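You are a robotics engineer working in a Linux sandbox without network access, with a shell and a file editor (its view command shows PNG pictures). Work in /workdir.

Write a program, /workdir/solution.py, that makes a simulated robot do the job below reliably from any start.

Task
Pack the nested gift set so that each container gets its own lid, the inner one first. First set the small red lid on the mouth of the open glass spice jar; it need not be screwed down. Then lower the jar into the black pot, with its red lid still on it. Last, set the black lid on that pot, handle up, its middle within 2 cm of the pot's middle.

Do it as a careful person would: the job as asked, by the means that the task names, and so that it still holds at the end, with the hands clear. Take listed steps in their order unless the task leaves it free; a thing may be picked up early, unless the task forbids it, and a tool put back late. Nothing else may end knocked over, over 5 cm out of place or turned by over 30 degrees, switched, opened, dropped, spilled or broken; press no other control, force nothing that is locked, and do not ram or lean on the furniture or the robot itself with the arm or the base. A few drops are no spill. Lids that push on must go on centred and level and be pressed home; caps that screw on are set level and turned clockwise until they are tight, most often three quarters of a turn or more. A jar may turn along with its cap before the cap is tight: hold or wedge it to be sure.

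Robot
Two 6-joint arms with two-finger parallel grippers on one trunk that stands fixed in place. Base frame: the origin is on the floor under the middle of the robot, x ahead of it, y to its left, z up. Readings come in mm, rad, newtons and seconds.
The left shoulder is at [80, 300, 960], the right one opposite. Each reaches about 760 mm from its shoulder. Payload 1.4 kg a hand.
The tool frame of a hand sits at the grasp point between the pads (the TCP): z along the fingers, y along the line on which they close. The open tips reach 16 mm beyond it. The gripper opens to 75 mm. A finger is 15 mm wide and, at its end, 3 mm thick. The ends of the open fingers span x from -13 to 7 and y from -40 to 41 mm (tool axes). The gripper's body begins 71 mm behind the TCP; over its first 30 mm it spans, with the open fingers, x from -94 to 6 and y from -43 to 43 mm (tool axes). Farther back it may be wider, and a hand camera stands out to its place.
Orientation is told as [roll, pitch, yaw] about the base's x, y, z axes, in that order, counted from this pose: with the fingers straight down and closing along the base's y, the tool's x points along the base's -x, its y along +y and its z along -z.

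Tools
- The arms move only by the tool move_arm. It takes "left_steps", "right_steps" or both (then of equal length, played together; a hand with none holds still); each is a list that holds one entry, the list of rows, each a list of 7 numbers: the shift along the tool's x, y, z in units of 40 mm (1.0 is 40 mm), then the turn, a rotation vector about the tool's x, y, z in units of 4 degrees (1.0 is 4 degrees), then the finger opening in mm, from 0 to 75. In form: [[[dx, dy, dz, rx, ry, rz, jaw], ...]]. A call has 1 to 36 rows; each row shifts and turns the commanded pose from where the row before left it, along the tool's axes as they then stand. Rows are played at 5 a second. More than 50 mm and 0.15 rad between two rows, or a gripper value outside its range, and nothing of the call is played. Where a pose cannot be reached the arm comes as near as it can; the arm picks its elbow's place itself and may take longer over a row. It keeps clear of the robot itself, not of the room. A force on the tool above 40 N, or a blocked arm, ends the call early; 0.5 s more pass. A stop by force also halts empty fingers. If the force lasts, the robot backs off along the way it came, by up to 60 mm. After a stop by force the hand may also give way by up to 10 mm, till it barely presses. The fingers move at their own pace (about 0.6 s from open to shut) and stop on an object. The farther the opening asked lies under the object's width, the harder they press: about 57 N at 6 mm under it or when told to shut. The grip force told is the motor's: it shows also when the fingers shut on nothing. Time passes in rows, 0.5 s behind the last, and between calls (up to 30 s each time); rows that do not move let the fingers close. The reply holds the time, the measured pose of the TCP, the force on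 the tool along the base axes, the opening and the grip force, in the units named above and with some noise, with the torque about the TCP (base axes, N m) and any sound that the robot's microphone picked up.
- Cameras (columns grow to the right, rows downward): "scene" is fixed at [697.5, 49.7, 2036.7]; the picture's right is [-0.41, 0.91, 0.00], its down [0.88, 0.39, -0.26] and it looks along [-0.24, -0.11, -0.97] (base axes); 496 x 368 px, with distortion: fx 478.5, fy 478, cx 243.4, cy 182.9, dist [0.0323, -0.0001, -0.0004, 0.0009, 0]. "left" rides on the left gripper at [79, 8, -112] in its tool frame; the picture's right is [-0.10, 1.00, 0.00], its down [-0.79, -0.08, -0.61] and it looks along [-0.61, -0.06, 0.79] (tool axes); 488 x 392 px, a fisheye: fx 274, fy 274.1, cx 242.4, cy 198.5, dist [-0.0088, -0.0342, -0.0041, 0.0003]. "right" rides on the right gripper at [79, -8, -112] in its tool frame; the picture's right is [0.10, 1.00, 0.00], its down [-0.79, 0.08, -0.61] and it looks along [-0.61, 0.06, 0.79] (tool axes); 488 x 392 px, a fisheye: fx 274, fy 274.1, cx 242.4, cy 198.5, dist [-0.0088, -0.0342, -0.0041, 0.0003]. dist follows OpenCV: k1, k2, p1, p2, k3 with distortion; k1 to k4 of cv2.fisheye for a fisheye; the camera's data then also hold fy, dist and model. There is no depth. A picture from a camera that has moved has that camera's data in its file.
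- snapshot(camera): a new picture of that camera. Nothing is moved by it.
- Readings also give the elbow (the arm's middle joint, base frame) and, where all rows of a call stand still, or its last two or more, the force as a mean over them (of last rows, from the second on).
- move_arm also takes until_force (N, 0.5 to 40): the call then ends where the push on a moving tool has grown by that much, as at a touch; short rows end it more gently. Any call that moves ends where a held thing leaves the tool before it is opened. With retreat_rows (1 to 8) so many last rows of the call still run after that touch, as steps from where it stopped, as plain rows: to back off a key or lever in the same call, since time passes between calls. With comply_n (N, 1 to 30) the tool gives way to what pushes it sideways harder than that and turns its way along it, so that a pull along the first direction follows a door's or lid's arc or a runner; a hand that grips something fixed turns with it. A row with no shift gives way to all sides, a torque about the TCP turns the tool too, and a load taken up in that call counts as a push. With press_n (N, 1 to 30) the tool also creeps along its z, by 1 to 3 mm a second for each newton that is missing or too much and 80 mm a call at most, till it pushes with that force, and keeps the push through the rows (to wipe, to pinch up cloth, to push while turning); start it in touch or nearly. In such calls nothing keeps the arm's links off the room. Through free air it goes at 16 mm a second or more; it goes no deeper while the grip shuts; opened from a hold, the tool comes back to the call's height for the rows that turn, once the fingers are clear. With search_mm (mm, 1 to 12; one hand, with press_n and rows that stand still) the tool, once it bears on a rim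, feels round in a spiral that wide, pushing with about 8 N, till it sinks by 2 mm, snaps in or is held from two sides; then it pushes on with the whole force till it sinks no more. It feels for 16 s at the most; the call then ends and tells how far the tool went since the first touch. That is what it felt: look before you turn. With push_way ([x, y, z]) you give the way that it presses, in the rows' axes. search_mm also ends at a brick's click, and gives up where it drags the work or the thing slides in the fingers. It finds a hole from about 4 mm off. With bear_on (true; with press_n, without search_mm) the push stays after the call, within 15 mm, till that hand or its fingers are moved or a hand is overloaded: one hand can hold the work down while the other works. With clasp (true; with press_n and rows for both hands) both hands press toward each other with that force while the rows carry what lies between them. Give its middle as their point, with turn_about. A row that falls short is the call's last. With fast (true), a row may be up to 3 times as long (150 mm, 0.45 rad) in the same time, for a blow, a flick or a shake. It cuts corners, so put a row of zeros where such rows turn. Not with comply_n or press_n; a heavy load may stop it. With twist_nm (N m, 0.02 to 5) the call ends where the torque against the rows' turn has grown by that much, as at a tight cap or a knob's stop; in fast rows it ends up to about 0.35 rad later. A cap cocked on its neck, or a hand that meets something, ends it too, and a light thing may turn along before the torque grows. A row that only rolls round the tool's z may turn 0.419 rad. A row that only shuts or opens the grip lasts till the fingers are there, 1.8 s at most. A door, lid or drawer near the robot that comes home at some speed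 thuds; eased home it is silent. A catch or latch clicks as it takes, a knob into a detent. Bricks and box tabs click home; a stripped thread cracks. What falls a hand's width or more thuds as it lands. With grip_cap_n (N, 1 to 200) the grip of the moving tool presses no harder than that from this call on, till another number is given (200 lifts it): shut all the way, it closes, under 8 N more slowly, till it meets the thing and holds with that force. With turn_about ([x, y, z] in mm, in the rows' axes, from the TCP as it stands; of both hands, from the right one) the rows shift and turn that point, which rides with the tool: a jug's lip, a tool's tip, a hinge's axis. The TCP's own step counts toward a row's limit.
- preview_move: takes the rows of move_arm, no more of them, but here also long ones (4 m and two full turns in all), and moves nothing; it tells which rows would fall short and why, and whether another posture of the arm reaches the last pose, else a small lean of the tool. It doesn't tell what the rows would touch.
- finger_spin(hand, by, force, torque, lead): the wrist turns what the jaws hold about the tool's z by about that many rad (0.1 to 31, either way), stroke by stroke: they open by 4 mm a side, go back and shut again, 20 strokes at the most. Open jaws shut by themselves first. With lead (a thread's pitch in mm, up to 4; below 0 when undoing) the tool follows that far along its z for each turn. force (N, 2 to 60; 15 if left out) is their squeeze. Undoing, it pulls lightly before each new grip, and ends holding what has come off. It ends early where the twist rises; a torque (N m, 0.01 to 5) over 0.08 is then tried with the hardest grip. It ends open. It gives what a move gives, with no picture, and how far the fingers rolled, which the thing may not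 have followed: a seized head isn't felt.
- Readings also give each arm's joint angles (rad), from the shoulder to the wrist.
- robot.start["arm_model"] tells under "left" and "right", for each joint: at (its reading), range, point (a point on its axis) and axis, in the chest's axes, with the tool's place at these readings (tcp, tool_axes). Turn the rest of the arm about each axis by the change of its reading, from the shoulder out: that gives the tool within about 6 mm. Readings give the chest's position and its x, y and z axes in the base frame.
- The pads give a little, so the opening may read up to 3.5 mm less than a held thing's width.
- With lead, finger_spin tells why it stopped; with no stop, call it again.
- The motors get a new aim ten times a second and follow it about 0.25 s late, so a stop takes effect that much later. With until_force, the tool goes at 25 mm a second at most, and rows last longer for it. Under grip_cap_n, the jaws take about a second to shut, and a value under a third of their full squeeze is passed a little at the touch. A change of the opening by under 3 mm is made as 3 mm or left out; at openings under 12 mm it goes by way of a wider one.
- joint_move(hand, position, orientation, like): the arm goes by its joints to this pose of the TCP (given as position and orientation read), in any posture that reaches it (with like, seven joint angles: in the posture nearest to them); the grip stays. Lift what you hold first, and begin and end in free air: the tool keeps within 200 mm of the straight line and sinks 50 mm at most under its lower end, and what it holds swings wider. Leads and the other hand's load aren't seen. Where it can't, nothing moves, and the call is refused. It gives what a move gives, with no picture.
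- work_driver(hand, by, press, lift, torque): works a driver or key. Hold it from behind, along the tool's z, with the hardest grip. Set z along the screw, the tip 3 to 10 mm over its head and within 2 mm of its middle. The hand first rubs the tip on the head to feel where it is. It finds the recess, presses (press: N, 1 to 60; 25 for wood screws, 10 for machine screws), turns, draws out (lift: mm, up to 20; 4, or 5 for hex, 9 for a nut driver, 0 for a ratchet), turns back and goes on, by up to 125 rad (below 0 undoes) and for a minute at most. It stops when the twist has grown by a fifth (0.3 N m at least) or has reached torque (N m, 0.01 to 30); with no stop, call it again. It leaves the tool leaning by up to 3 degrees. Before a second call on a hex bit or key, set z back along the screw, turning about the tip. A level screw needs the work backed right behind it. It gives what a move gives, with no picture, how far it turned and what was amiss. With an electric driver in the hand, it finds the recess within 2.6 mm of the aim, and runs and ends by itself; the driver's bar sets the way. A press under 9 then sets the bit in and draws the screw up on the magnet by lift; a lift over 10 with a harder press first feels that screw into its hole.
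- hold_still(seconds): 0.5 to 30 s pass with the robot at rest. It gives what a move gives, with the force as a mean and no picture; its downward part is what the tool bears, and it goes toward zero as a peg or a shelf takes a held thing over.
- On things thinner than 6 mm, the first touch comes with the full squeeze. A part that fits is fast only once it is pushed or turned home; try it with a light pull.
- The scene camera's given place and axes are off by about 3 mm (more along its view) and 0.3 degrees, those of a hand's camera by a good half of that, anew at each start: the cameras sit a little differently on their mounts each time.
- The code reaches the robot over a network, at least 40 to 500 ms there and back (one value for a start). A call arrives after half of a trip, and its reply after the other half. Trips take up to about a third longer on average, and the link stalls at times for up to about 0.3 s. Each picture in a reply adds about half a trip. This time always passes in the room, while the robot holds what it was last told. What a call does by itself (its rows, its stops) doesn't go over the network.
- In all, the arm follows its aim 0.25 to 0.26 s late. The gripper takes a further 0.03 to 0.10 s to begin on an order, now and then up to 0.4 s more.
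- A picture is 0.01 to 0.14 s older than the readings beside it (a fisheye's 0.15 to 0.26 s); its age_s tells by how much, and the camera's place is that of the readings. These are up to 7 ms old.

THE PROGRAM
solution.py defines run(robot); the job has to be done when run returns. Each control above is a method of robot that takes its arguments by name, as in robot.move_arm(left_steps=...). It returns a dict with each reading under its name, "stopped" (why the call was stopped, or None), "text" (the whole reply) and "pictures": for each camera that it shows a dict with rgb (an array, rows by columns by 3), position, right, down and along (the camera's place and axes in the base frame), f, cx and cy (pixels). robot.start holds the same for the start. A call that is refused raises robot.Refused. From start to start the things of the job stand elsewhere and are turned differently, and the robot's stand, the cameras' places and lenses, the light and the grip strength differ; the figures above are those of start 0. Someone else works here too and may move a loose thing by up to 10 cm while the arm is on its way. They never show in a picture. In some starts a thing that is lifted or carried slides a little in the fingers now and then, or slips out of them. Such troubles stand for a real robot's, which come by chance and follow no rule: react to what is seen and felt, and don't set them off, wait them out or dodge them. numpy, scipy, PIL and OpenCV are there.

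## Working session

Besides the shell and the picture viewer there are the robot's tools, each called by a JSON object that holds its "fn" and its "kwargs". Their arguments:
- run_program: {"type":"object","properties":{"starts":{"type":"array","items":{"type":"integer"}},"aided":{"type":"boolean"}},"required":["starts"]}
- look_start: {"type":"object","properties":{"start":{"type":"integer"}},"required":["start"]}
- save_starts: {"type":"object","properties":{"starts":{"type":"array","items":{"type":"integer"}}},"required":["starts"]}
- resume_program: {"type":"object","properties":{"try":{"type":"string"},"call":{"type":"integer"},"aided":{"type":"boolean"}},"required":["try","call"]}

Start 0 reads:
clock: 0.0
left_position: [305.3, 302.5, 1033.1]
left_orientation: [0.005, 0.0, 0.002]
left_contact_force: [-0.4, 1.2, 0.2]
left_ft_torque: [-0.01, 0.0, 0.02]
left_gripper_width: 75.2
left_gripper_force: 0.1
left_joint angles: [-0.005, 0.084, 0.0, 1.527, 1.531, 1.576, -0.003]
left_elbow: [102.1, 299.8, 1223.0]
right_position: [237.9, -462.8, 1034.7]
right_orientation: [-0.009, -0.003, 0.002]
right_contact_force: [0.9, 0.6, -0.1]
right_ft_torque: [0.01, 0.0, 0.0]
right_gripper_width: 75.2
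right_gripper_force: 0.1
right_joint angles: [-0.63, 0.024, 0.0, 1.583, 1.527, 1.576, -0.632]
right_elbow: [81.1, -314.9, 1224.0]
chest position: [-0.0, -0.0, 960.1]
chest axes: [[1.0, 0.0, 0.0], [0.0, 1.0, 0.0], [0.0, 0.0, 1.0]]
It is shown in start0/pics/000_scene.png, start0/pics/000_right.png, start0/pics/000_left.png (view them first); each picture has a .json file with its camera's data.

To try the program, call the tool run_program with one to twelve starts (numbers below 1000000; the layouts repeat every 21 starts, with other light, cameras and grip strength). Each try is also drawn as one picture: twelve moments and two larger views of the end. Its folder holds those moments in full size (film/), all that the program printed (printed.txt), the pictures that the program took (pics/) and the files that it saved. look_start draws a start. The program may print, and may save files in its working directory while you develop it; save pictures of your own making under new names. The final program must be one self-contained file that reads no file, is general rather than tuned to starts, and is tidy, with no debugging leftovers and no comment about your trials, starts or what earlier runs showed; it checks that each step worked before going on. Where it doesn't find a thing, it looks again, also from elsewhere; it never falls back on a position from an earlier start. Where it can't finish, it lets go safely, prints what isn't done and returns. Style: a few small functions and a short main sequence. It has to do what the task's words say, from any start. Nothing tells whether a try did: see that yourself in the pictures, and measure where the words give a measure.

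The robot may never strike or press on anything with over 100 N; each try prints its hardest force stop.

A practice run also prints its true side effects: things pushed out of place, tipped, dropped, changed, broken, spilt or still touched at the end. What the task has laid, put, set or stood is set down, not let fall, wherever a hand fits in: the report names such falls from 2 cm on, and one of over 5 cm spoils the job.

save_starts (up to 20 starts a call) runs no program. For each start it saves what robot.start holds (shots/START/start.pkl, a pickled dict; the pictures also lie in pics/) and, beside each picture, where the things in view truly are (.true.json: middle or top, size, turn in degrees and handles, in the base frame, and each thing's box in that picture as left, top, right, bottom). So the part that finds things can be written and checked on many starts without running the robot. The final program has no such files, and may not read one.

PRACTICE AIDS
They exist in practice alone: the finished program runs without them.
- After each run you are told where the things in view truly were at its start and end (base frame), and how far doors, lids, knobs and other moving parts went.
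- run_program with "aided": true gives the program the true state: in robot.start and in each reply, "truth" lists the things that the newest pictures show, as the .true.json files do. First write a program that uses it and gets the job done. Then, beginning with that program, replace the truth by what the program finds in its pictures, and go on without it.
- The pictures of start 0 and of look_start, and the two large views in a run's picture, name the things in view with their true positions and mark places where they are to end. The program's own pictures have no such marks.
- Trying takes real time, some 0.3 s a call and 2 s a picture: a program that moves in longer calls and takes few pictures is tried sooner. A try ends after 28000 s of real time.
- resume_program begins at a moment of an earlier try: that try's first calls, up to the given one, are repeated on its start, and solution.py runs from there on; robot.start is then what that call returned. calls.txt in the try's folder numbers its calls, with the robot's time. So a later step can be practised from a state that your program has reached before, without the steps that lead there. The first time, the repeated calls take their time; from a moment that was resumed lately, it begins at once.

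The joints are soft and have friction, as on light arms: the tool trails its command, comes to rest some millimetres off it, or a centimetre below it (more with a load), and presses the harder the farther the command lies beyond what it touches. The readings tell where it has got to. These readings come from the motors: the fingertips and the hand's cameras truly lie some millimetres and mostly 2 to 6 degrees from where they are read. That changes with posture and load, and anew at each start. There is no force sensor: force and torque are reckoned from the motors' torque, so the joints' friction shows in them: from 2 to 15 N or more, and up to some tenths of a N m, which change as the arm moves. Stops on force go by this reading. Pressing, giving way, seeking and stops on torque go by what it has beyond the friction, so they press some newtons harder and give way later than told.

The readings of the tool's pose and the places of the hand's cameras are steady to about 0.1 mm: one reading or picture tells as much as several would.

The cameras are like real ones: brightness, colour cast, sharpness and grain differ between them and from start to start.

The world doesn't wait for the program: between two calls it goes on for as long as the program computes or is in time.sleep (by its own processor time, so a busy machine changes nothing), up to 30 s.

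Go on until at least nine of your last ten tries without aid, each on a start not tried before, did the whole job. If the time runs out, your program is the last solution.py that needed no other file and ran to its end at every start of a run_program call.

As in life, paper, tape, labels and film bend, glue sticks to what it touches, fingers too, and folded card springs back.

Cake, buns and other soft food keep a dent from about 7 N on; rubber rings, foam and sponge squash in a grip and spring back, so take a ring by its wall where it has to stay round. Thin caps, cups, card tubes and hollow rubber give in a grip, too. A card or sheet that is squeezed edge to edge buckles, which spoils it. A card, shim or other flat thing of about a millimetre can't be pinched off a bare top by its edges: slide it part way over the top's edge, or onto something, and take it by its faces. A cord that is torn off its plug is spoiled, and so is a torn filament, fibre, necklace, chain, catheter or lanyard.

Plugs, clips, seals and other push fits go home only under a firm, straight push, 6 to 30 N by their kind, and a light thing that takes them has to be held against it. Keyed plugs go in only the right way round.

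```bash
cd /workdir; ls -laR . | head -50; cat start0/pics/*.json; nproc; free -g; python -c "import sys, cv2, numpy, scipy; print(sys.version, cv2.__version__, numpy.__version__, scipy.__version__)"; pip list 2>/dev/null
```

```text
.:
total 16
drwxr-xr-x  4 agent agent 4096 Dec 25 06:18 .
drwxr-xr-x 22 root  root  4096 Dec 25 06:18 ..
drwxr-xr-x  2 agent agent 4096 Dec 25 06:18 pics
drwxr-xr-x  3 agent agent 4096 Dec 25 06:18 start0

./pics:
total 8
drwxr-xr-x 2 agent agent 4096 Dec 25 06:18 .
drwxr-xr-x 4 agent agent 4096 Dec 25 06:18 ..

./start0:
total 12
drwxr-xr-x 3 agent agent 4096 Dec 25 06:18 .
drwxr-xr-x 4 agent agent 4096 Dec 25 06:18 ..
drwxr-xr-x 2 agent agent 4096 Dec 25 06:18 pics

./start0/pics:
total 924
drwxr-xr-x 2 agent agent   4096 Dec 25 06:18 .
drwxr-xr-x 3 agent agent   4096 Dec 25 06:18 ..
-rw-r--r-- 1 agent agent    275 Jan  1  1970 000_left.json
-rw-r--r-- 1 agent agent 310882 Jan  1  1970 000_left.png
-rw-r--r-- 1 agent agent    270 Jan  1  1970 000_right.json
-rw-r--r-- 1 agent agent 282281 Jan  1  1970 000_right.png
-rw-r--r-- 1 agent agent    272 Jan  1  1970 000_scene.json
-rw-r--r-- 1 agent agent 327776 Jan  1  1970 000_scene.png
{"position": [226.5, 309.4, 1145.1], "right": [0.0967, 0.9953, 0.0049], "down": [0.7871, -0.0795, 0.6117], "along": [0.6092, -0.0554, -0.7911], "f": 274.0, "cx": 242.4, "cy": 198.5, "fy": 274.1, "dist": [-0.0088, -0.0342, -0.0041, 0.0003], "model": "fisheye", "age_s": 0.213}{"position": [158.0, -468.9, 1147.7], "right": [-0.099, 0.995, -0.0094], "down": [0.7856, 0.084, 0.613], "along": [0.6108, 0.0533, -0.79], "f": 274.0, "cx": 242.4, "cy": 198.5, "fy": 274.1, "dist": [-0.0088, -0.0342, -0.0041, 0.0003], "model": "fisheye", "age_s": 0.178}{"position": [697.5, 49.7, 2036.7], "right": [-0.4065, 0.9136, 0.0], "down":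 [0.882, 0.3925, -0.261], "along": [-0.2384, -0.1061, -0.9653], "f": 478.5, "cx": 243.4, "cy": 182.9, "fy": 478.0, "dist": [0.0323, -0.0001, -0.0004, 0.0009, 0], "model": "radial", "age_s": 0.022}2
               total        used        free      shared  buff/cache   available
Mem:               3           0           3           0           0           3
Swap:              0           0           0
3.13.15 (main, Aug  5 2026, 12:25:43) [GCC 15.3.0] 4.12.0 2.3.5 1.16.1
```

View /workdir/start0/pics/000_scene.png

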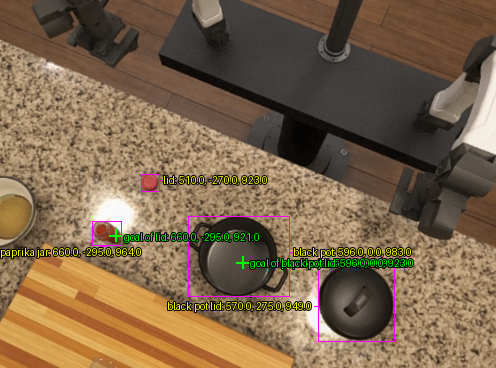

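View /workdir/start0/pics/000_right.png

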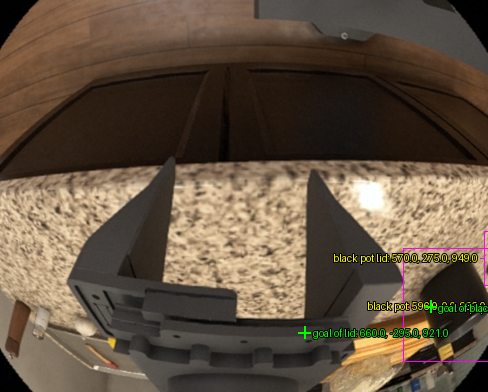

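View /workdir/start0/pics/000_left.png

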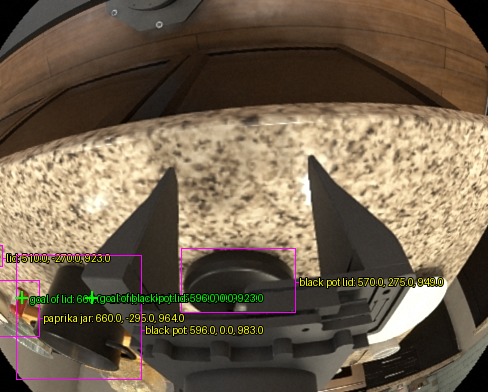

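{"fn": "save_starts", "kwargs": {"starts": [0,1,2,3,4,5,6,7,8,9,10,11,12,13,14,15,16,17,18,19]}}

```text
shots/0: start.pkl, pics/000_scene.true.json, pics/000_right.true.json, pics/000_left.true.json
shots/1: start.pkl, pics/000_scene.true.json, pics/000_right.true.json, pics/000_left.true.json
shots/2: start.pkl, pics/000_scene.true.json, pics/000_right.true.json, pics/000_left.true.json
shots/3: start.pkl, pics/000_scene.true.json, pics/000_right.true.json, pics/000_left.true.json
shots/4: start.pkl, pics/000_scene.true.json, pics/000_right.true.json, pics/000_left.true.json
shots/5: start.pkl, pics/000_scene.true.json, pics/000_right.true.json, pics/000_left.true.json
shots/6: start.pkl, pics/000_scene.true.json, pics/000_right.true.json, pics/000_left.true.json
shots/7: start.pkl, pics/000_scene.true.json, pics/000_right.true.json, pics/000_left.true.json
shots/8: start.pkl, pics/000_scene.true.json, pics/000_right.true.json, pics/000_left.true.json
shots/9: start.pkl, pics/000_scene.true.json, pics/000_right.true.json, pics/000_left.true.json
shots/10: start.pkl, pics/000_scene.true.json, pics/000_right.true.json, pics/000_left.true.json
shots/11: start.pkl, pics/000_scene.true.json, pics/000_right.true.json, pics/000_left.true.json
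shots/12: start.pkl, pics/000_scene.true.json, pics/000_right.true.json, pics/000_left.true.json
shots/13: start.pkl, pics/000_scene.true.json, pics/000_right.true.json, pics/000_left.true.json
shots/14: start.pkl, pics/000_scene.true.json, pics/000_right.true.json, pics/000_left.true.json
shots/15: start.pkl, pics/000_scene.true.json, pics/000_right.true.json, pics/000_left.true.json
shots/16: start.pkl, pics/000_scene.true.json, pics/000_right.true.json, pics/000_left.true.json
shots/17: start.pkl, pics/000_scene.true.json, pics/000_right.true.json, pics/000_left.true.json
shots/18: start.pkl, pics/000_scene.true.json, pics/000_right.true.json, pics/000_left.true.json
shots/19: start.pkl, pics/000_scene.true.json, pics/000_right.true.json, pics/000_left.true.json
```

{"fn": "save_starts", "kwargs": {"starts": [20,21,22,23,24,25,26,27,28,29,30,31,32,33,34,35,36,37,38,39]}}

```text
shots/20: start.pkl, pics/000_scene.true.json, pics/000_right.true.json, pics/000_left.true.json
shots/21: start.pkl, pics/000_scene.true.json, pics/000_right.true.json, pics/000_left.true.json
shots/22: start.pkl, pics/000_scene.true.json, pics/000_right.true.json, pics/000_left.true.json
shots/23: start.pkl, pics/000_scene.true.json, pics/000_right.true.json, pics/000_left.true.json
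shots/24: start.pkl, pics/000_scene.true.json, pics/000_right.true.json, pics/000_left.true.json
shots/25: start.pkl, pics/000_scene.true.json, pics/000_right.true.json, pics/000_left.true.json
shots/26: start.pkl, pics/000_scene.true.json, pics/000_right.true.json, pics/000_left.true.json
shots/27: start.pkl, pics/000_scene.true.json, pics/000_right.true.json, pics/000_left.true.json
shots/28: start.pkl, pics/000_scene.true.json, pics/000_right.true.json, pics/000_left.true.json
shots/29: start.pkl, pics/000_scene.true.json, pics/000_right.true.json, pics/000_left.true.json
shots/30: start.pkl, pics/000_scene.true.json, pics/000_right.true.json, pics/000_left.true.json
shots/31: start.pkl, pics/000_scene.true.json, pics/000_right.true.json, pics/000_left.true.json
shots/32: start.pkl, pics/000_scene.true.json, pics/000_right.true.json, pics/000_left.true.json
shots/33: start.pkl, pics/000_scene.true.json, pics/000_right.true.json, pics/000_left.true.json
shots/34: start.pkl, pics/000_scene.true.json, pics/000_right.true.json, pics/000_left.true.json
shots/35: start.pkl, pics/000_scene.true.json, pics/000_right.true.json, pics/000_left.true.json
shots/36: start.pkl, pics/000_scene.true.json, pics/000_right.true.json, pics/000_left.true.json
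shots/37: start.pkl, pics/000_scene.true.json, pics/000_right.true.json, pics/000_left.true.json
shots/38: start.pkl, pics/000_scene.true.json, pics/000_right.true.json, pics/000_left.true.json
shots/39: start.pkl, pics/000_scene.true.json, pics/000_right.true.json, pics/000_left.true.json
```

```bash
cd /workdir; ls -R shots/0; cat shots/0/pics/000_scene.true.json; python -c "
import pickle
s=pickle.load(open('shots/0/start.pkl','rb'))
for k,v in s.items():
    if k=='pictures':
        for c,p in v.items(): print(c,{a:(b if a!='rgb' else b.shape) for a,b in p.items()})
    else: print(k,':',v)
"
```

```text
shots/0:
pics
start.pkl

shots/0/pics:
000_left.json
000_left.png
000_left.true.json
000_right.json
000_right.png
000_right.true.json
000_scene.json
000_scene.png
000_scene.true.json
{"time_s": 0.0, "things": [{"name": "lid", "centre": [510.0, -270.0, 923.0], "size": [39.0, 39.0, 18.0], "yaw": -90.0, "tilt": 0, "foot_top_z": [914.0, 932.0], "box": [141, 174, 159, 191]}, {"name": "paprika jar", "centre": [660.0, -295.0, 964.0], "size": [43.0, 43.0, 100.0], "yaw": 3.0, "tilt": 0, "foot_top_z": [914.0, 1014.0], "box": [92, 221, 121, 245]}, {"name": "black pot", "centre": [596.0, 0.0, 983.0], "size": [162.0, 225.0, 138.0], "yaw": 175.0, "tilt": 0, "foot_top_z": [914.0, 1052.0], "box": [188, 216, 289, 296]}, {"name": "black pot lid", "centre": [570.0, 275.0, 949.0], "size": [165.0, 165.0, 70.0], "yaw": -20.0, "tilt": 0, "foot_top_z": [914.0, 984.0], "handles": [[570.0, 275.0, 974.0]], "box": [318, 263, 394, 341]}]}stopped : None
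text : clock: 0.0
left_position: [305.3, 302.5, 1033.1]
left_orientation: [0.005, 0.0, 0.002]
left_contact_force: [-0.4, 1.2, 0.2]
left_ft_torque: [-0.01, 0.0, 0.02]
left_gripper_width: 75.2
left_gripper_force: 0.1
left_joint angles: [-0.005, 0.084, 0.0, 1.527, 1.531, 1.576, -0.003]
left_elbow: [102.1, 299.8, 1223.0]
right_position: [237.9, -462.8, 1034.7]
right_orientation: [-0.009, -0.003, 0.002]
right_contact_force: [0.9, 0.6, -0.1]
right_ft_torque: [0.01, 0.0, 0.0]
right_gripper_width: 75.2
right_gripper_force: 0.1
right_joint angles: [-0.63, 0.024, 0.0, 1.583, 1.527, 1.576, -0.632]
right_elbow: [81.1, -314.9, 1224.0]
chest position: [-0.0, -0.0, 960.1]
chest axes: [[1.0, 0.0, 0.0], [0.0, 1.0, 0.0], [0.0, 0.0, 1.0]]
clock : 0.0
left_position : [305.3, 302.5, 1033.1]
left_orientation : [0.005, 0.0, 0.002]
left_contact_force : [-0.4, 1.2, 0.2]
left_ft_torque : [-0.01, 0.0, 0.02]
left_gripper_width : 75.2
left_gripper_force : 0.1
left_joint angles : [-0.005, 0.084, 0.0, 1.527, 1.531, 1.576, -0.003]
left_elbow : [102.1, 299.8, 1223.0]
right_position : [237.9, -462.8, 1034.7]
right_orientation : [-0.009, -0.003, 0.002]
right_contact_force : [0.9, 0.6, -0.1]
right_ft_torque : [0.01, 0.0, 0.0]
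right_gripper_width : 75.2
right_gripper_force : 0.1
right_joint angles : [-0.63, 0.024, 0.0, 1.583, 1.527, 1.576, -0.632]
right_elbow : [81.1, -314.9, 1224.0]
chest position : [-0.0, -0.0, 960.1]
chest axes : [[1.0, 0.0, 0.0], [0.0, 1.0, 0.0], [0.0, 0.0, 1.0]]
scene {'position': array([ 697.5,   49.7, 2036.7]), 'right': array([-0.4065,  0.9136,  0.    ]), 'down': array([ 0.882 ,  0.3925, -0.261 ]), 'along': array([-0.2384, -0.1061, -0.9653]), 'f': 478.5, 'cx': 243.4, 'cy': 182.9, 'fy': 478.0, 'dist': array([ 0.0323, -0.0001, -0.0004,  0.0009,  0.    ]), 'model': 'radial', 'age_s': 0.022, 'rgb': (368, 496, 3)}
right {'position': array([ 158. , -468.9, 1147.7]), 'right': array([-0.099 ,  0.995 , -0.0094]), 'down': array([0.7856, 0.084 , 0.613 ]), 'along': array([ 0.6108,  0.0533, -0.79  ]), 'f': 274.0, 'cx': 242.4, 'cy': 198.5, 'fy': 274.1, 'dist': array([-0.0088, -0.0342, -0.0041,  0.0003]), 'model': 'fisheye', 'age_s': 0.178, 'rgb': (392, 488, 3)}
left {'position': array([ 226.5,  309.4, 1145.1]), 'right': array([0.0967, 0.9953, 0.0049]), 'down': array([ 0.7871, -0.0795,  0.6117]), 'along': array([ 0.6092, -0.0554, -0.7911]), 'f': 274.0, 'cx': 242.4, 'cy': 198.5, 'fy': 274.1, 'dist': array([-0.0088, -0.0342, -0.0041,  0.0003]), 'model': 'fisheye', 'age_s': 0.213, 'rgb': (392, 488, 3)}
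arm_model : {'left': {'at': [-0.00541, 0.08343, 0.0, 1.52681, 1.53048, 1.57586, -0.00436], 'range': [[-2.58309, 3.01942], [-1.53589, 2.05949], [0.0, 0.0], [0.03491, 3.05433], [-1.53589, 1.53589], [0.03491, 3.10669], [-2.05949, 2.05949]], 'point': [[60.0, 300.0, -40.9], [80.0, 300.1, 0.0], [80.0, 300.1, 0.0], [102.0, 300.2, 263.1], [349.2, 301.6, 313.4], [388.7, 301.8, 239.4], [349.3, 301.8, 204.1]], 'axis': [[0.0, 0.0, -1.0], [-0.0055, 1.0, 0.0], [0.0, 0.0, 0.0], [-0.0055, 1.0, 0.0], [-0.0055, 1.0, 0.0], [1.0, 0.0055, 0.0007], [-0.0007, -0.005, 1.0]], 'slides': [False, False, False, False, False, False, False], 'tcp': [305.4, 302.4, 73.0], 'tool_axes': [[-1.0, -0.0011, -0.0007], [-0.0011, 1.0, 0.005], [0.0007, 0.005, -1.0]]}, 'right': {'at': [-0.62937, 0.02374, 0.0, 1.58301, 1.52699, 1.57673, -0.63094], 'range': [[-2.58309, 3.01942], [-1.53589, 2.05949], [0.0, 0.0], [0.03491, 3.05433], [-1.53589, 1.53589], [0.03491, 3.10669], [-2.05949, 2.05949]], 'point': [[60.0, -300.0, -40.9], [76.2, -311.8, 0.0], [76.2, -311.8, 0.0], [81.2, -315.4, 263.9], [280.9, -460.8, 315.1], [313.3, -484.4, 241.4], [281.5, -461.5, 205.8]], 'axis': [[0.0, 0.0, 1.0], [0.5886, 0.8084, 0.0], [0.0, 0.0, 0.0], [0.5886, 0.8084, 0.0], [0.5886, 0.8084, 0.0], [-0.8084, 0.5886, -0.0079], [0.0029, -0.0094, -1.0]], 'slides': [False, False, False, False, False, False, False], 'tcp': [237.9, -462.8, 74.7], 'tool_axes': [[-1.0, -0.0017, -0.0029], [-0.0017, 1.0, -0.0094], [0.0029, -0.0094, -1.0]]}}
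```

```bash
cd /workdir; python -c "
import pickle, json, numpy as np, cv2
ims=[]
for i in range(40):
    s=pickle.load(open(f'shots/{i}/start.pkl','rb'))
    t=json.load(open(f'shots/{i}/pics/000_scene.true.json'))
    print(i, s['pictures']['scene']['position'], round(s['pictures']['scene']['f']), s['left_position'], s['right_position'], s['chest position'])
    for th in t['things']: print('    ',th['name'],th['centre'],th['size'],th['yaw'],th['foot_top_z'],th.get('handles',''), th['box'])
    ims.append(s['pictures']['scene']['rgb'])
for k in range(0,36,12):
    m=np.vstack([np.hstack(ims[k+r*3:k+r*3+3]) for r in range(4)])
    cv2.imwrite(f'/tmp/m{k}.png',m[...,::-1])
" | head -120
```

```text
0 [ 697.5   49.7 2036.7] 478 [305.3, 302.5, 1033.1] [237.9, -462.8, 1034.7] [-0.0, -0.0, 960.1]
     lid [510.0, -270.0, 923.0] [39.0, 39.0, 18.0] -90.0 [914.0, 932.0]  [141, 174, 159, 191]
     paprika jar [660.0, -295.0, 964.0] [43.0, 43.0, 100.0] 3.0 [914.0, 1014.0]  [92, 221, 121, 245]
     black pot [596.0, 0.0, 983.0] [162.0, 225.0, 138.0] 175.0 [914.0, 1052.0]  [188, 216, 289, 296]
     black pot lid [570.0, 275.0, 949.0] [165.0, 165.0, 70.0] -20.0 [914.0, 984.0] [[570.0, 275.0, 974.0]] [318, 263, 394, 341]
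1 [ 414.6 -313.8 2012.1] 493 [305.5, 300.2, 1033.0] [236.9, -462.6, 1034.3] [0.1, 0.2, 959.9]
     lid [510.0, -270.0, 923.0] [39.0, 39.0, 18.0] -90.0 [914.0, 932.0]  [281, 308, 300, 327]
     paprika jar [635.0, -165.0, 964.0] [43.0, 43.0, 100.0] -174.0 [914.0, 1014.0]  [336, 254, 364, 279]
     black pot [433.0, -41.0, 983.0] [162.0, 225.0, 138.0] -6.0 [914.0, 1052.0]  [215, 150, 296, 254]
     black pot lid [560.0, 241.0, 949.0] [165.0, 165.0, 70.0] -39.0 [914.0, 984.0] [[560.0, 241.0, 974.0]] [272, 67, 342, 131]
2 [  97.2  -12.1 1983.5] 464 [306.3, 297.5, 1033.0] [237.4, -461.9, 1033.8] [0.1, 0.2, 960.1]
     lid [510.0, -270.0, 923.0] [39.0, 39.0, 18.0] -90.0 [914.0, 932.0]  [292, 169, 309, 186]
     paprika jar [650.0, -195.0, 964.0] [43.0, 43.0, 100.0] -142.0 [914.0, 1014.0]  [247, 112, 266, 145]
     black pot [465.0, -69.0, 983.0] [162.0, 225.0, 138.0] 127.0 [914.0, 1052.0]  [181, 160, 270, 246]
     black pot lid [431.0, 226.0, 949.0] [165.0, 165.0, 70.0] -135.0 [914.0, 984.0] [[431.0, 226.0, 974.0]] [68, 223, 142, 296]
3 [ 280.2  149.2 2062. ] 358 [304.7, 301.8, 1033.6] [244.0, -467.8, 1034.0] [-0.2, 0.0, 960.1]
     lid [510.0, -270.0, 923.0] [39.0, 39.0, 18.0] -90.0 [914.0, 932.0]  [247, 117, 259, 129]
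     paprika jar [669.0, -261.0, 964.0] [43.0, 43.0, 100.0] -142.0 [914.0, 1014.0]  [205, 83, 219, 107]
     black pot [493.0, -15.0, 983.0] [162.0, 225.0, 138.0] -2.0 [914.0, 1052.0]  [184, 147, 240, 212]
     black pot lid [547.0, 324.0, 949.0] [165.0, 165.0, 70.0] -62.0 [914.0, 984.0] [[547.0, 324.0, 974.0]] [109, 239, 165, 295]
4 [ 554.4  160.2 2044. ] 353 [305.0, 297.5, 1033.1] [236.6, -463.0, 1034.7] [0.2, 0.1, 960.0]
     lid [510.0, -270.0, 923.0] [39.0, 39.0, 18.0] -90.0 [914.0, 932.0]  [186, 133, 198, 145]
     paprika jar [635.0, -188.0, 964.0] [43.0, 43.0, 100.0] 123.0 [914.0, 1014.0]  [157, 165, 176, 185]
     black pot [472.0, 16.0, 983.0] [162.0, 225.0, 138.0] -150.0 [914.0, 1052.0]  [208, 174, 279, 233]
     black pot lid [597.0, 299.0, 949.0] [165.0, 165.0, 70.0] 1.0 [914.0, 984.0] [[597.0, 299.0, 974.0]] [224, 282, 280, 341]
5 [ 365.1  238.4 1987.6] 380 [308.2, 300.6, 885.4] [306.8, -302.5, 884.5] [0.1, 0.0, 960.0]
     lid [560.0, -220.0, 923.0] [39.0, 39.0, 18.0] -90.0 [914.0, 932.0]  [255, 142, 268, 156]
     paprika jar [699.0, -269.0, 964.0] [43.0, 43.0, 100.0] -116.0 [914.0, 1014.0]  [222, 97, 237, 124]
     black pot [498.0, -27.0, 983.0] [162.0, 225.0, 138.0] -108.0 [914.0, 1052.0]  [215, 167, 283, 238]
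     black pot lid [668.0, 270.0, 949.0] [165.0, 165.0, 70.0] -16.0 [914.0, 984.0] [[668.0, 270.0, 974.0]] [109, 242, 172, 304]
6 [  30.2 -490.6 1831.1] 493 [291.4, 377.9, 1033.8] [237.6, -463.0, 1034.9] [0.0, -0.1, 960.0]
     lid [510.0, -270.0, 923.0] [39.0, 39.0, 18.0] -90.0 [914.0, 932.0]  [346, 295, 367, 316]
     paprika jar [571.0, -159.0, 964.0] [43.0, 43.0, 100.0] -29.0 [914.0, 1014.0]  [327, 222, 351, 263]
     black pot [574.0, -6.0, 983.0] [162.0, 225.0, 138.0] -88.0 [914.0, 1052.0]  [251, 147, 334, 238]
     black pot lid [434.0, 237.0, 949.0] [165.0, 165.0, 70.0] 92.0 [914.0, 984.0] [[434.0, 237.0, 974.0]] [148, 151, 215, 205]
7 [ 344.  -322.7 2013.5] 493 [305.8, 301.4, 1033.2] [236.4, -463.2, 1034.5] [-0.1, 0.0, 960.0]
     lid [510.0, -220.0, 923.0] [39.0, 39.0, 18.0] -90.0 [914.0, 932.0]  [296, 281, 314, 300]
     paprika jar [586.0, -282.0, 964.0] [43.0, 43.0, 100.0] -10.0 [914.0, 1014.0]  [337, 296, 365, 321]
     black pot [434.0, -29.0, 983.0] [162.0, 225.0, 138.0] -113.0 [914.0, 1052.0]  [197, 163, 302, 250]
     black pot lid [564.0, 308.0, 949.0] [165.0, 165.0, 70.0] 177.0 [914.0, 984.0] [[564.0, 308.0, 974.0]] [232, 49, 297, 110]
8 [ 326.6 -256.9 1953.1] 456 [304.9, 302.2, 884.3] [307.1, -298.8, 884.5] [-0.1, -0.0, 960.0]
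     lid [560.0, -270.0, 923.0] [39.0, 39.0, 18.0] -90.0 [914.0, 932.0]  [333, 282, 352, 301]
     paprika jar [593.0, -194.0, 964.0] [43.0, 43.0, 100.0] 132.0 [914.0, 1014.0]  [330, 238, 358, 263]
     black pot [460.0, -2.0, 983.0] [162.0, 225.0, 138.0] 172.0 [914.0, 1052.0]  [214, 139, 293, 238]
     black pot lid [645.0, 284.0, 949.0] [165.0, 165.0, 70.0] 126.0 [914.0, 984.0] [[645.0, 284.0, 974.0]] [242, 42, 307, 102]
9 [ 549.8 -280.4 2034.3] 413 [306.5, 301.8, 1032.6] [236.4, -462.8, 1034.5] [-0.1, 0.1, 960.1]
     lid [510.0, -270.0, 923.0] [39.0, 39.0, 18.0] -90.0 [914.0, 932.0]  [226, 263, 240, 278]
     paprika jar [605.0, -333.0, 964.0] [43.0, 43.0, 100.0] 151.0 [914.0, 1014.0]  [247, 300, 264, 321]
     black pot [563.0, -70.0, 983.0] [162.0, 225.0, 138.0] -167.0 [914.0, 1052.0]  [254, 162, 322, 250]
     black pot lid [549.0, 270.0, 949.0] [165.0, 165.0, 70.0] -158.0 [914.0, 984.0] [[549.0, 270.0, 974.0]] [299, 76, 358, 132]
10 [ 577.3  -87.9 2075.8] 461 [305.6, 297.5, 1032.7] [242.0, -467.3, 1034.5] [0.1, 0.1, 960.1]
     lid [510.0, -270.0, 923.0] [39.0, 39.0, 18.0] -90.0 [914.0, 932.0]  [161, 215, 177, 230]
     paprika jar [684.0, -229.0, 964.0] [43.0, 43.0, 100.0] 156.0 [914.0, 1014.0]  [181, 282, 202, 304]
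     black pot [582.0, -22.0, 983.0] [162.0, 225.0, 138.0] 141.0 [914.0, 1052.0]  [229, 201, 319, 275]
     black pot lid [539.0, 309.0, 949.0] [165.0, 165.0, 70.0] -94.0 [914.0, 984.0] [[539.0, 309.0, 974.0]] [366, 171, 435, 237]
11 [ 193.2  167.6 1948.2] 410 [302.5, 298.4, 891.0] [308.1, -302.4, 884.7] [0.1, 0.1, 960.1]
     lid [560.0, -320.0, 923.0] [39.0, 39.0, 18.0] -90.0 [914.0, 932.0]  [322, 165, 338, 180]
     paprika jar [692.0, -388.0, 964.0] [43.0, 43.0, 100.0] -105.0 [914.0, 1014.0]  [317, 106, 336, 136]
     black pot [472.0, -41.0, 983.0] [162.0, 225.0, 138.0] 98.0 [914.0, 1052.0]  [227, 192, 298, 273]
     black pot lid [690.0, 274.0, 949.0] [165.0, 165.0, 70.0] -66.0 [914.0, 984.0] [[690.0, 274.0, 974.0]] [82, 198, 148, 260]
12 [ 390.4 -299.  1942.7] 493 [306.8, 300.8, 884.8] [306.6, -302.4, 884.4] [-0.0, 0.0, 960.1]
     lid [560.0, -270.0, 923.0] [39.0, 39.0, 18.0] -90.0 [914.0, 932.0]  [313, 305, 334, 326]
     paprika jar [667.0, -164.0, 964.0] [43.0, 43.0, 100.0] 34.0 [914.0, 1014.0]  [346, 233, 375, 262]
     black pot [473.0, -84.0, 983.0] [162.0, 225.0, 138.0] -69.0 [914.0, 1052.0]  [205, 182, 309, 275]
     black pot lid [645.0, 254.0, 949.0] [165.0, 165.0, 70.0] 67.0 [914.0, 984.0] [[645.0, 254.0, 974.0]] [253, 50, 325, 116]
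13 [ 669.6   66.7 2017.1] 487 [306.4, 300.2, 1033.2] [236.7, -462.7, 1034.1] [0.0, -0.0, 960.1]
     lid [510.0, -270.0, 923.0] [39.0, 39.0, 18.0] -90.0 [914.0, 932.0]  [119, 211, 138, 229]
     paprika jar [693.0, -126.0, 964.0] [43.0, 43.0, 100.0] -176.0 [914.0, 1014.0]  [140, 307, 167, 330]
     black pot [448.0, -115.0, 983.0] [162.0, 225.0, 138.0] -64.0 [914.0, 1052.0]  [156, 155, 235, 256]
     black pot lid [507.0, 226.0, 949.0] [165.0, 165.0, 70.0] 161.0 [914.0, 984.0] [[507.0, 226.0, 974.0]] [300, 252, 377, 330]
14 [ 280.7 -696.9 1599.2] 461 [302.5, 298.1, 886.7] [306.4, -297.7, 884.4] [-0.0, -0.0, 959.9]
     lid [560.0, -270.0, 923.0] [39.0, 39.0, 18.0] -90.0 [914.0, 932.0]  [280, 304, 302, 328]
     paprika jar [737.0, -302.0, 964.0] [43.0, 43.0, 100.0] -53.0 [914.0, 1014.0]  [373, 255, 406, 308]
     black pot [515.0, -59.0, 983.0] [162.0, 225.0, 138.0] 99.0 [914.0, 1052.0]  [165, 171, 272, 275]
     black pot lid [652.0, 264.0, 949.0] [165.0, 165.0, 70.0] 131.0 [914.0, 984.0] [[652.0, 264.0, 974.0]] [194, 129, 256, 170]
15 [ 652.6   29.3 2073.9] 486 [305.7, 301.9, 1033.2] [236.9, -463.1, 1034.3] [0.1, -0.1, 960.1]
     lid [510.0, -270.0, 923.0] [39.0, 39.0, 18.0] -90.0 [914.0, 932.0]  [114, 223, 132, 240]
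     paprika jar [679.0, -112.0, 964.0] [43.0, 43.0, 100.0] 159.0 [914.0, 1014.0]  [165, 301, 189, 322]
     black pot [448.0, -10.0, 983.0] [162.0, 225.0, 138.0] 34.0 [914.0, 1052.0]  [185, 169, 282, 250]
     black pot lid [460.0, 324.0, 949.0] [165.0, 165.0, 70.0] -142.0 [914.0, 984.0] [[460.0, 324.0, 974.0]] [339, 201, 412, 272]
16 [ 289.9  307.  2040.9] 374 [305.4, 299.9, 1033.2] [237.9, -461.3, 1034.3] [0.0, -0.0, 960.0]
     lid [510.0, -170.0, 923.0] [39.0, 39.0, 18.0] -90.0 [914.0, 932.0]  [241, 112, 253, 125]
     paprika jar [620.0, -166.0, 964.0] [43.0, 43.0, 100.0] -161.0 [914.0, 1014.0]  [209, 87, 223, 113]
     black pot [453.0, -1.0, 983.0] [162.0, 225.0, 138.0] 1.0 [914.0, 1052.0]  [210, 125, 268, 195]
     black pot lid [528.0, 359.0, 949.0] [165.0, 165.0, 70.0] 38.0 [914.0, 984.0] [[528.0, 359.0, 974.0]] [133, 236, 189, 295]
17 [ 610.6 -128.2 2061.5] 493 [306.2, 300.4, 1032.6] [247.5, -471.9, 1032.6] [0.1, -0.2, 960.0]
     lid [510.0, -170.0, 923.0] [39.0, 39.0, 18.0] -90.0 [914.0, 932.0]  [197, 227, 214, 245]
     paprika jar [625.0, -234.0, 964.0] [43.0, 43.0, 100.0] 125.0 [914.0, 1014.0]  [198, 284, 220, 307]
     black pot [548.0, 20.0, 983.0] [162.0, 225.0, 138.0] 124.0 [914.0, 1052.0]  [235, 156, 337, 236]
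     black pot lid [485.0, 299.0, 949.0] [165.0, 165.0, 70.0] -69.0 [914.0, 984.0] [[485.0, 299.0, 974.0]] [326, 79, 398, 148]
18 [ 757.8    3.8 1950.6] 458 [304.6, 300.9, 884.6] [307.3, -302.6, 884.5] [0.1, 0.0, 960.1]
     lid [560.0, -320.0, 923.0] [39.0, 39.0, 18.0] -90.0 [914.0, 932.0]  [97, 255, 116, 273]
     paprika jar [608.0, -211.0, 964.0] [43.0, 43.0, 100.0] 138.0 [914.0, 1014.0]  [135, 272, 161, 297]
     black pot [485.0, -11.0, 983.0] [162.0, 225.0, 138.0] 95.0 [914.0, 1052.0]  [204, 176, 283, 276]
     black pot lid [558.0, 309.0, 949.0] [165.0, 165.0, 70.0] -158.0 [914.0, 984.0] [[558.0, 309.0, 974.0]] [348, 238, 426, 314]
19 [  98.6  829.1 2069.6] 484 [304.9, 302.3, 1033.1] [237.3, -462.0, 1034.4] [0.1, -0.2, 960.0]
     lid [510.0, -270.0, 923.0] [39.0, 39.0, 18.0] -90.0 [914.0, 932.0]  [254, 139, 265, 151]
     paprika jar [565.0, -339.0, 964.0] [43.0, 43.0, 100.0] -118.0 [914.0, 1014.0]  [246, 105, 259, 134]
     black pot [616.0, 33.0, 983.0] [162.0, 225.0, 138.0] 172.0 [914.0, 1052.0]  [158, 151, 216, 220]
     black pot lid [539.0, 325.0, 949.0] [165.0, 165.0, 70.0] -19.0 [914.0, 984.0] [[539.0, 325.0, 974.0]] [133, 257, 197, 317]
20 [ 523.2   10.4 2052.1] 381 [307.5, 302.9, 884.8] [306.9, -300.6, 884.2] [-0.1, 0.2, 960.2]
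     lid [560.0, -220.0, 923.0] [39.0, 39.0, 18.0] -90.0 [914.0, 932.0]  [164, 246, 179, 260]
     paprika jar [698.0, -144.0, 964.0] [43.0, 43.0, 100.0] 128.0 [914.0, 1014.0]  [199, 284, 217, 305]
     black pot [469.0, -3.0, 983.0] [162.0, 225.0, 138.0] 143.0 [914.0, 1052.0]  [194, 169, 274, 231]
     black pot lid [530.0, 395.0, 949.0] [165.0, 165.0, 70.0] -106.0 [914.0, 984.0] [[530.0, 395.0, 974.0]] [341, 157, 400, 214]
21 [ 494.4   29.9 2068.2] 282 [305.9, 298.7, 1032.8] [237.6, -463.6, 1034.6] [0.2, -0.1, 960.2]
     lid [510.0, -270.0, 923.0] [39.0, 39.0, 18.0] -90.0 [914.0, 932.0]  [223, 153, 232, 164]
     paprika jar [660.0, -295.0, 964.0] [43.0, 43.0, 100.0] 3.0 [914.0, 1014.0]  [182, 149, 196, 165]
     black pot [596.0, 0.0, 983.0] [162.0, 225.0, 138.0] 175.0 [914.0, 1052.0]  [192, 196, 237, 258]
     black pot lid [570.0, 275.0, 949.0] [165.0, 165.0, 70.0] -20.0 [914.0, 984.0] [[570.0, 275.0, 974.0]] [214, 275, 257, 321]
22 [ 316.4 -209.2 2029.5] 493 [305.3, 300.7, 1033.3] [236.8, -462.5, 1034.3] [0.1, -0.2, 959.9]
     lid [510.0, -270.0, 923.0] [39.0, 39.0, 18.0] -90.0 [914.0, 932.0]  [320, 252, 339, 270]
     paprika jar [635.0, -165.0, 964.0] [43.0, 43.0, 100.0] -174.0 [914.0, 1014.0]  [335, 176, 362, 201]
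     black pot [433.0, -41.0, 983.0] [162.0, 225.0, 138.0] -6.0 [914.0, 1052.0]  [202, 140, 281, 238]
     black pot lid [560.0, 241.0, 949.0] [165.0, 165.0, 70.0] -39.0 [914.0, 984.0] [[560.0, 241.0, 974.0]] [184, 39, 252, 107]
23 [ 322.8  165.7 2017.2] 413 [306.1, 302.9, 1033.5] [237.6, -462.1, 1034.1] [0.0, 0.1, 960.1]
     lid [510.0, -270.0, 923.0] [39.0, 39.0, 18.0] -90.0 [914.0, 932.0]  [190, 116, 205, 131]
     paprika jar [650.0, -195.0, 964.0] [43.0, 43.0, 100.0] -142.0 [914.0, 1014.0]  [129, 124, 152, 150]
     black pot [465.0, -69.0, 983.0] [162.0, 225.0, 138.0] 127.0 [914.0, 1052.0]  [155, 150, 240, 223]
     black pot lid [431.0, 226.0, 949.0] [165.0, 165.0, 70.0] -135.0 [914.0, 984.0] [[431.0, 226.0, 974.0]] [163, 275, 230, 345]Exception ignored on flushing sys.stdout:
BrokenPipeError: [Errno 32] Broken pipe
```

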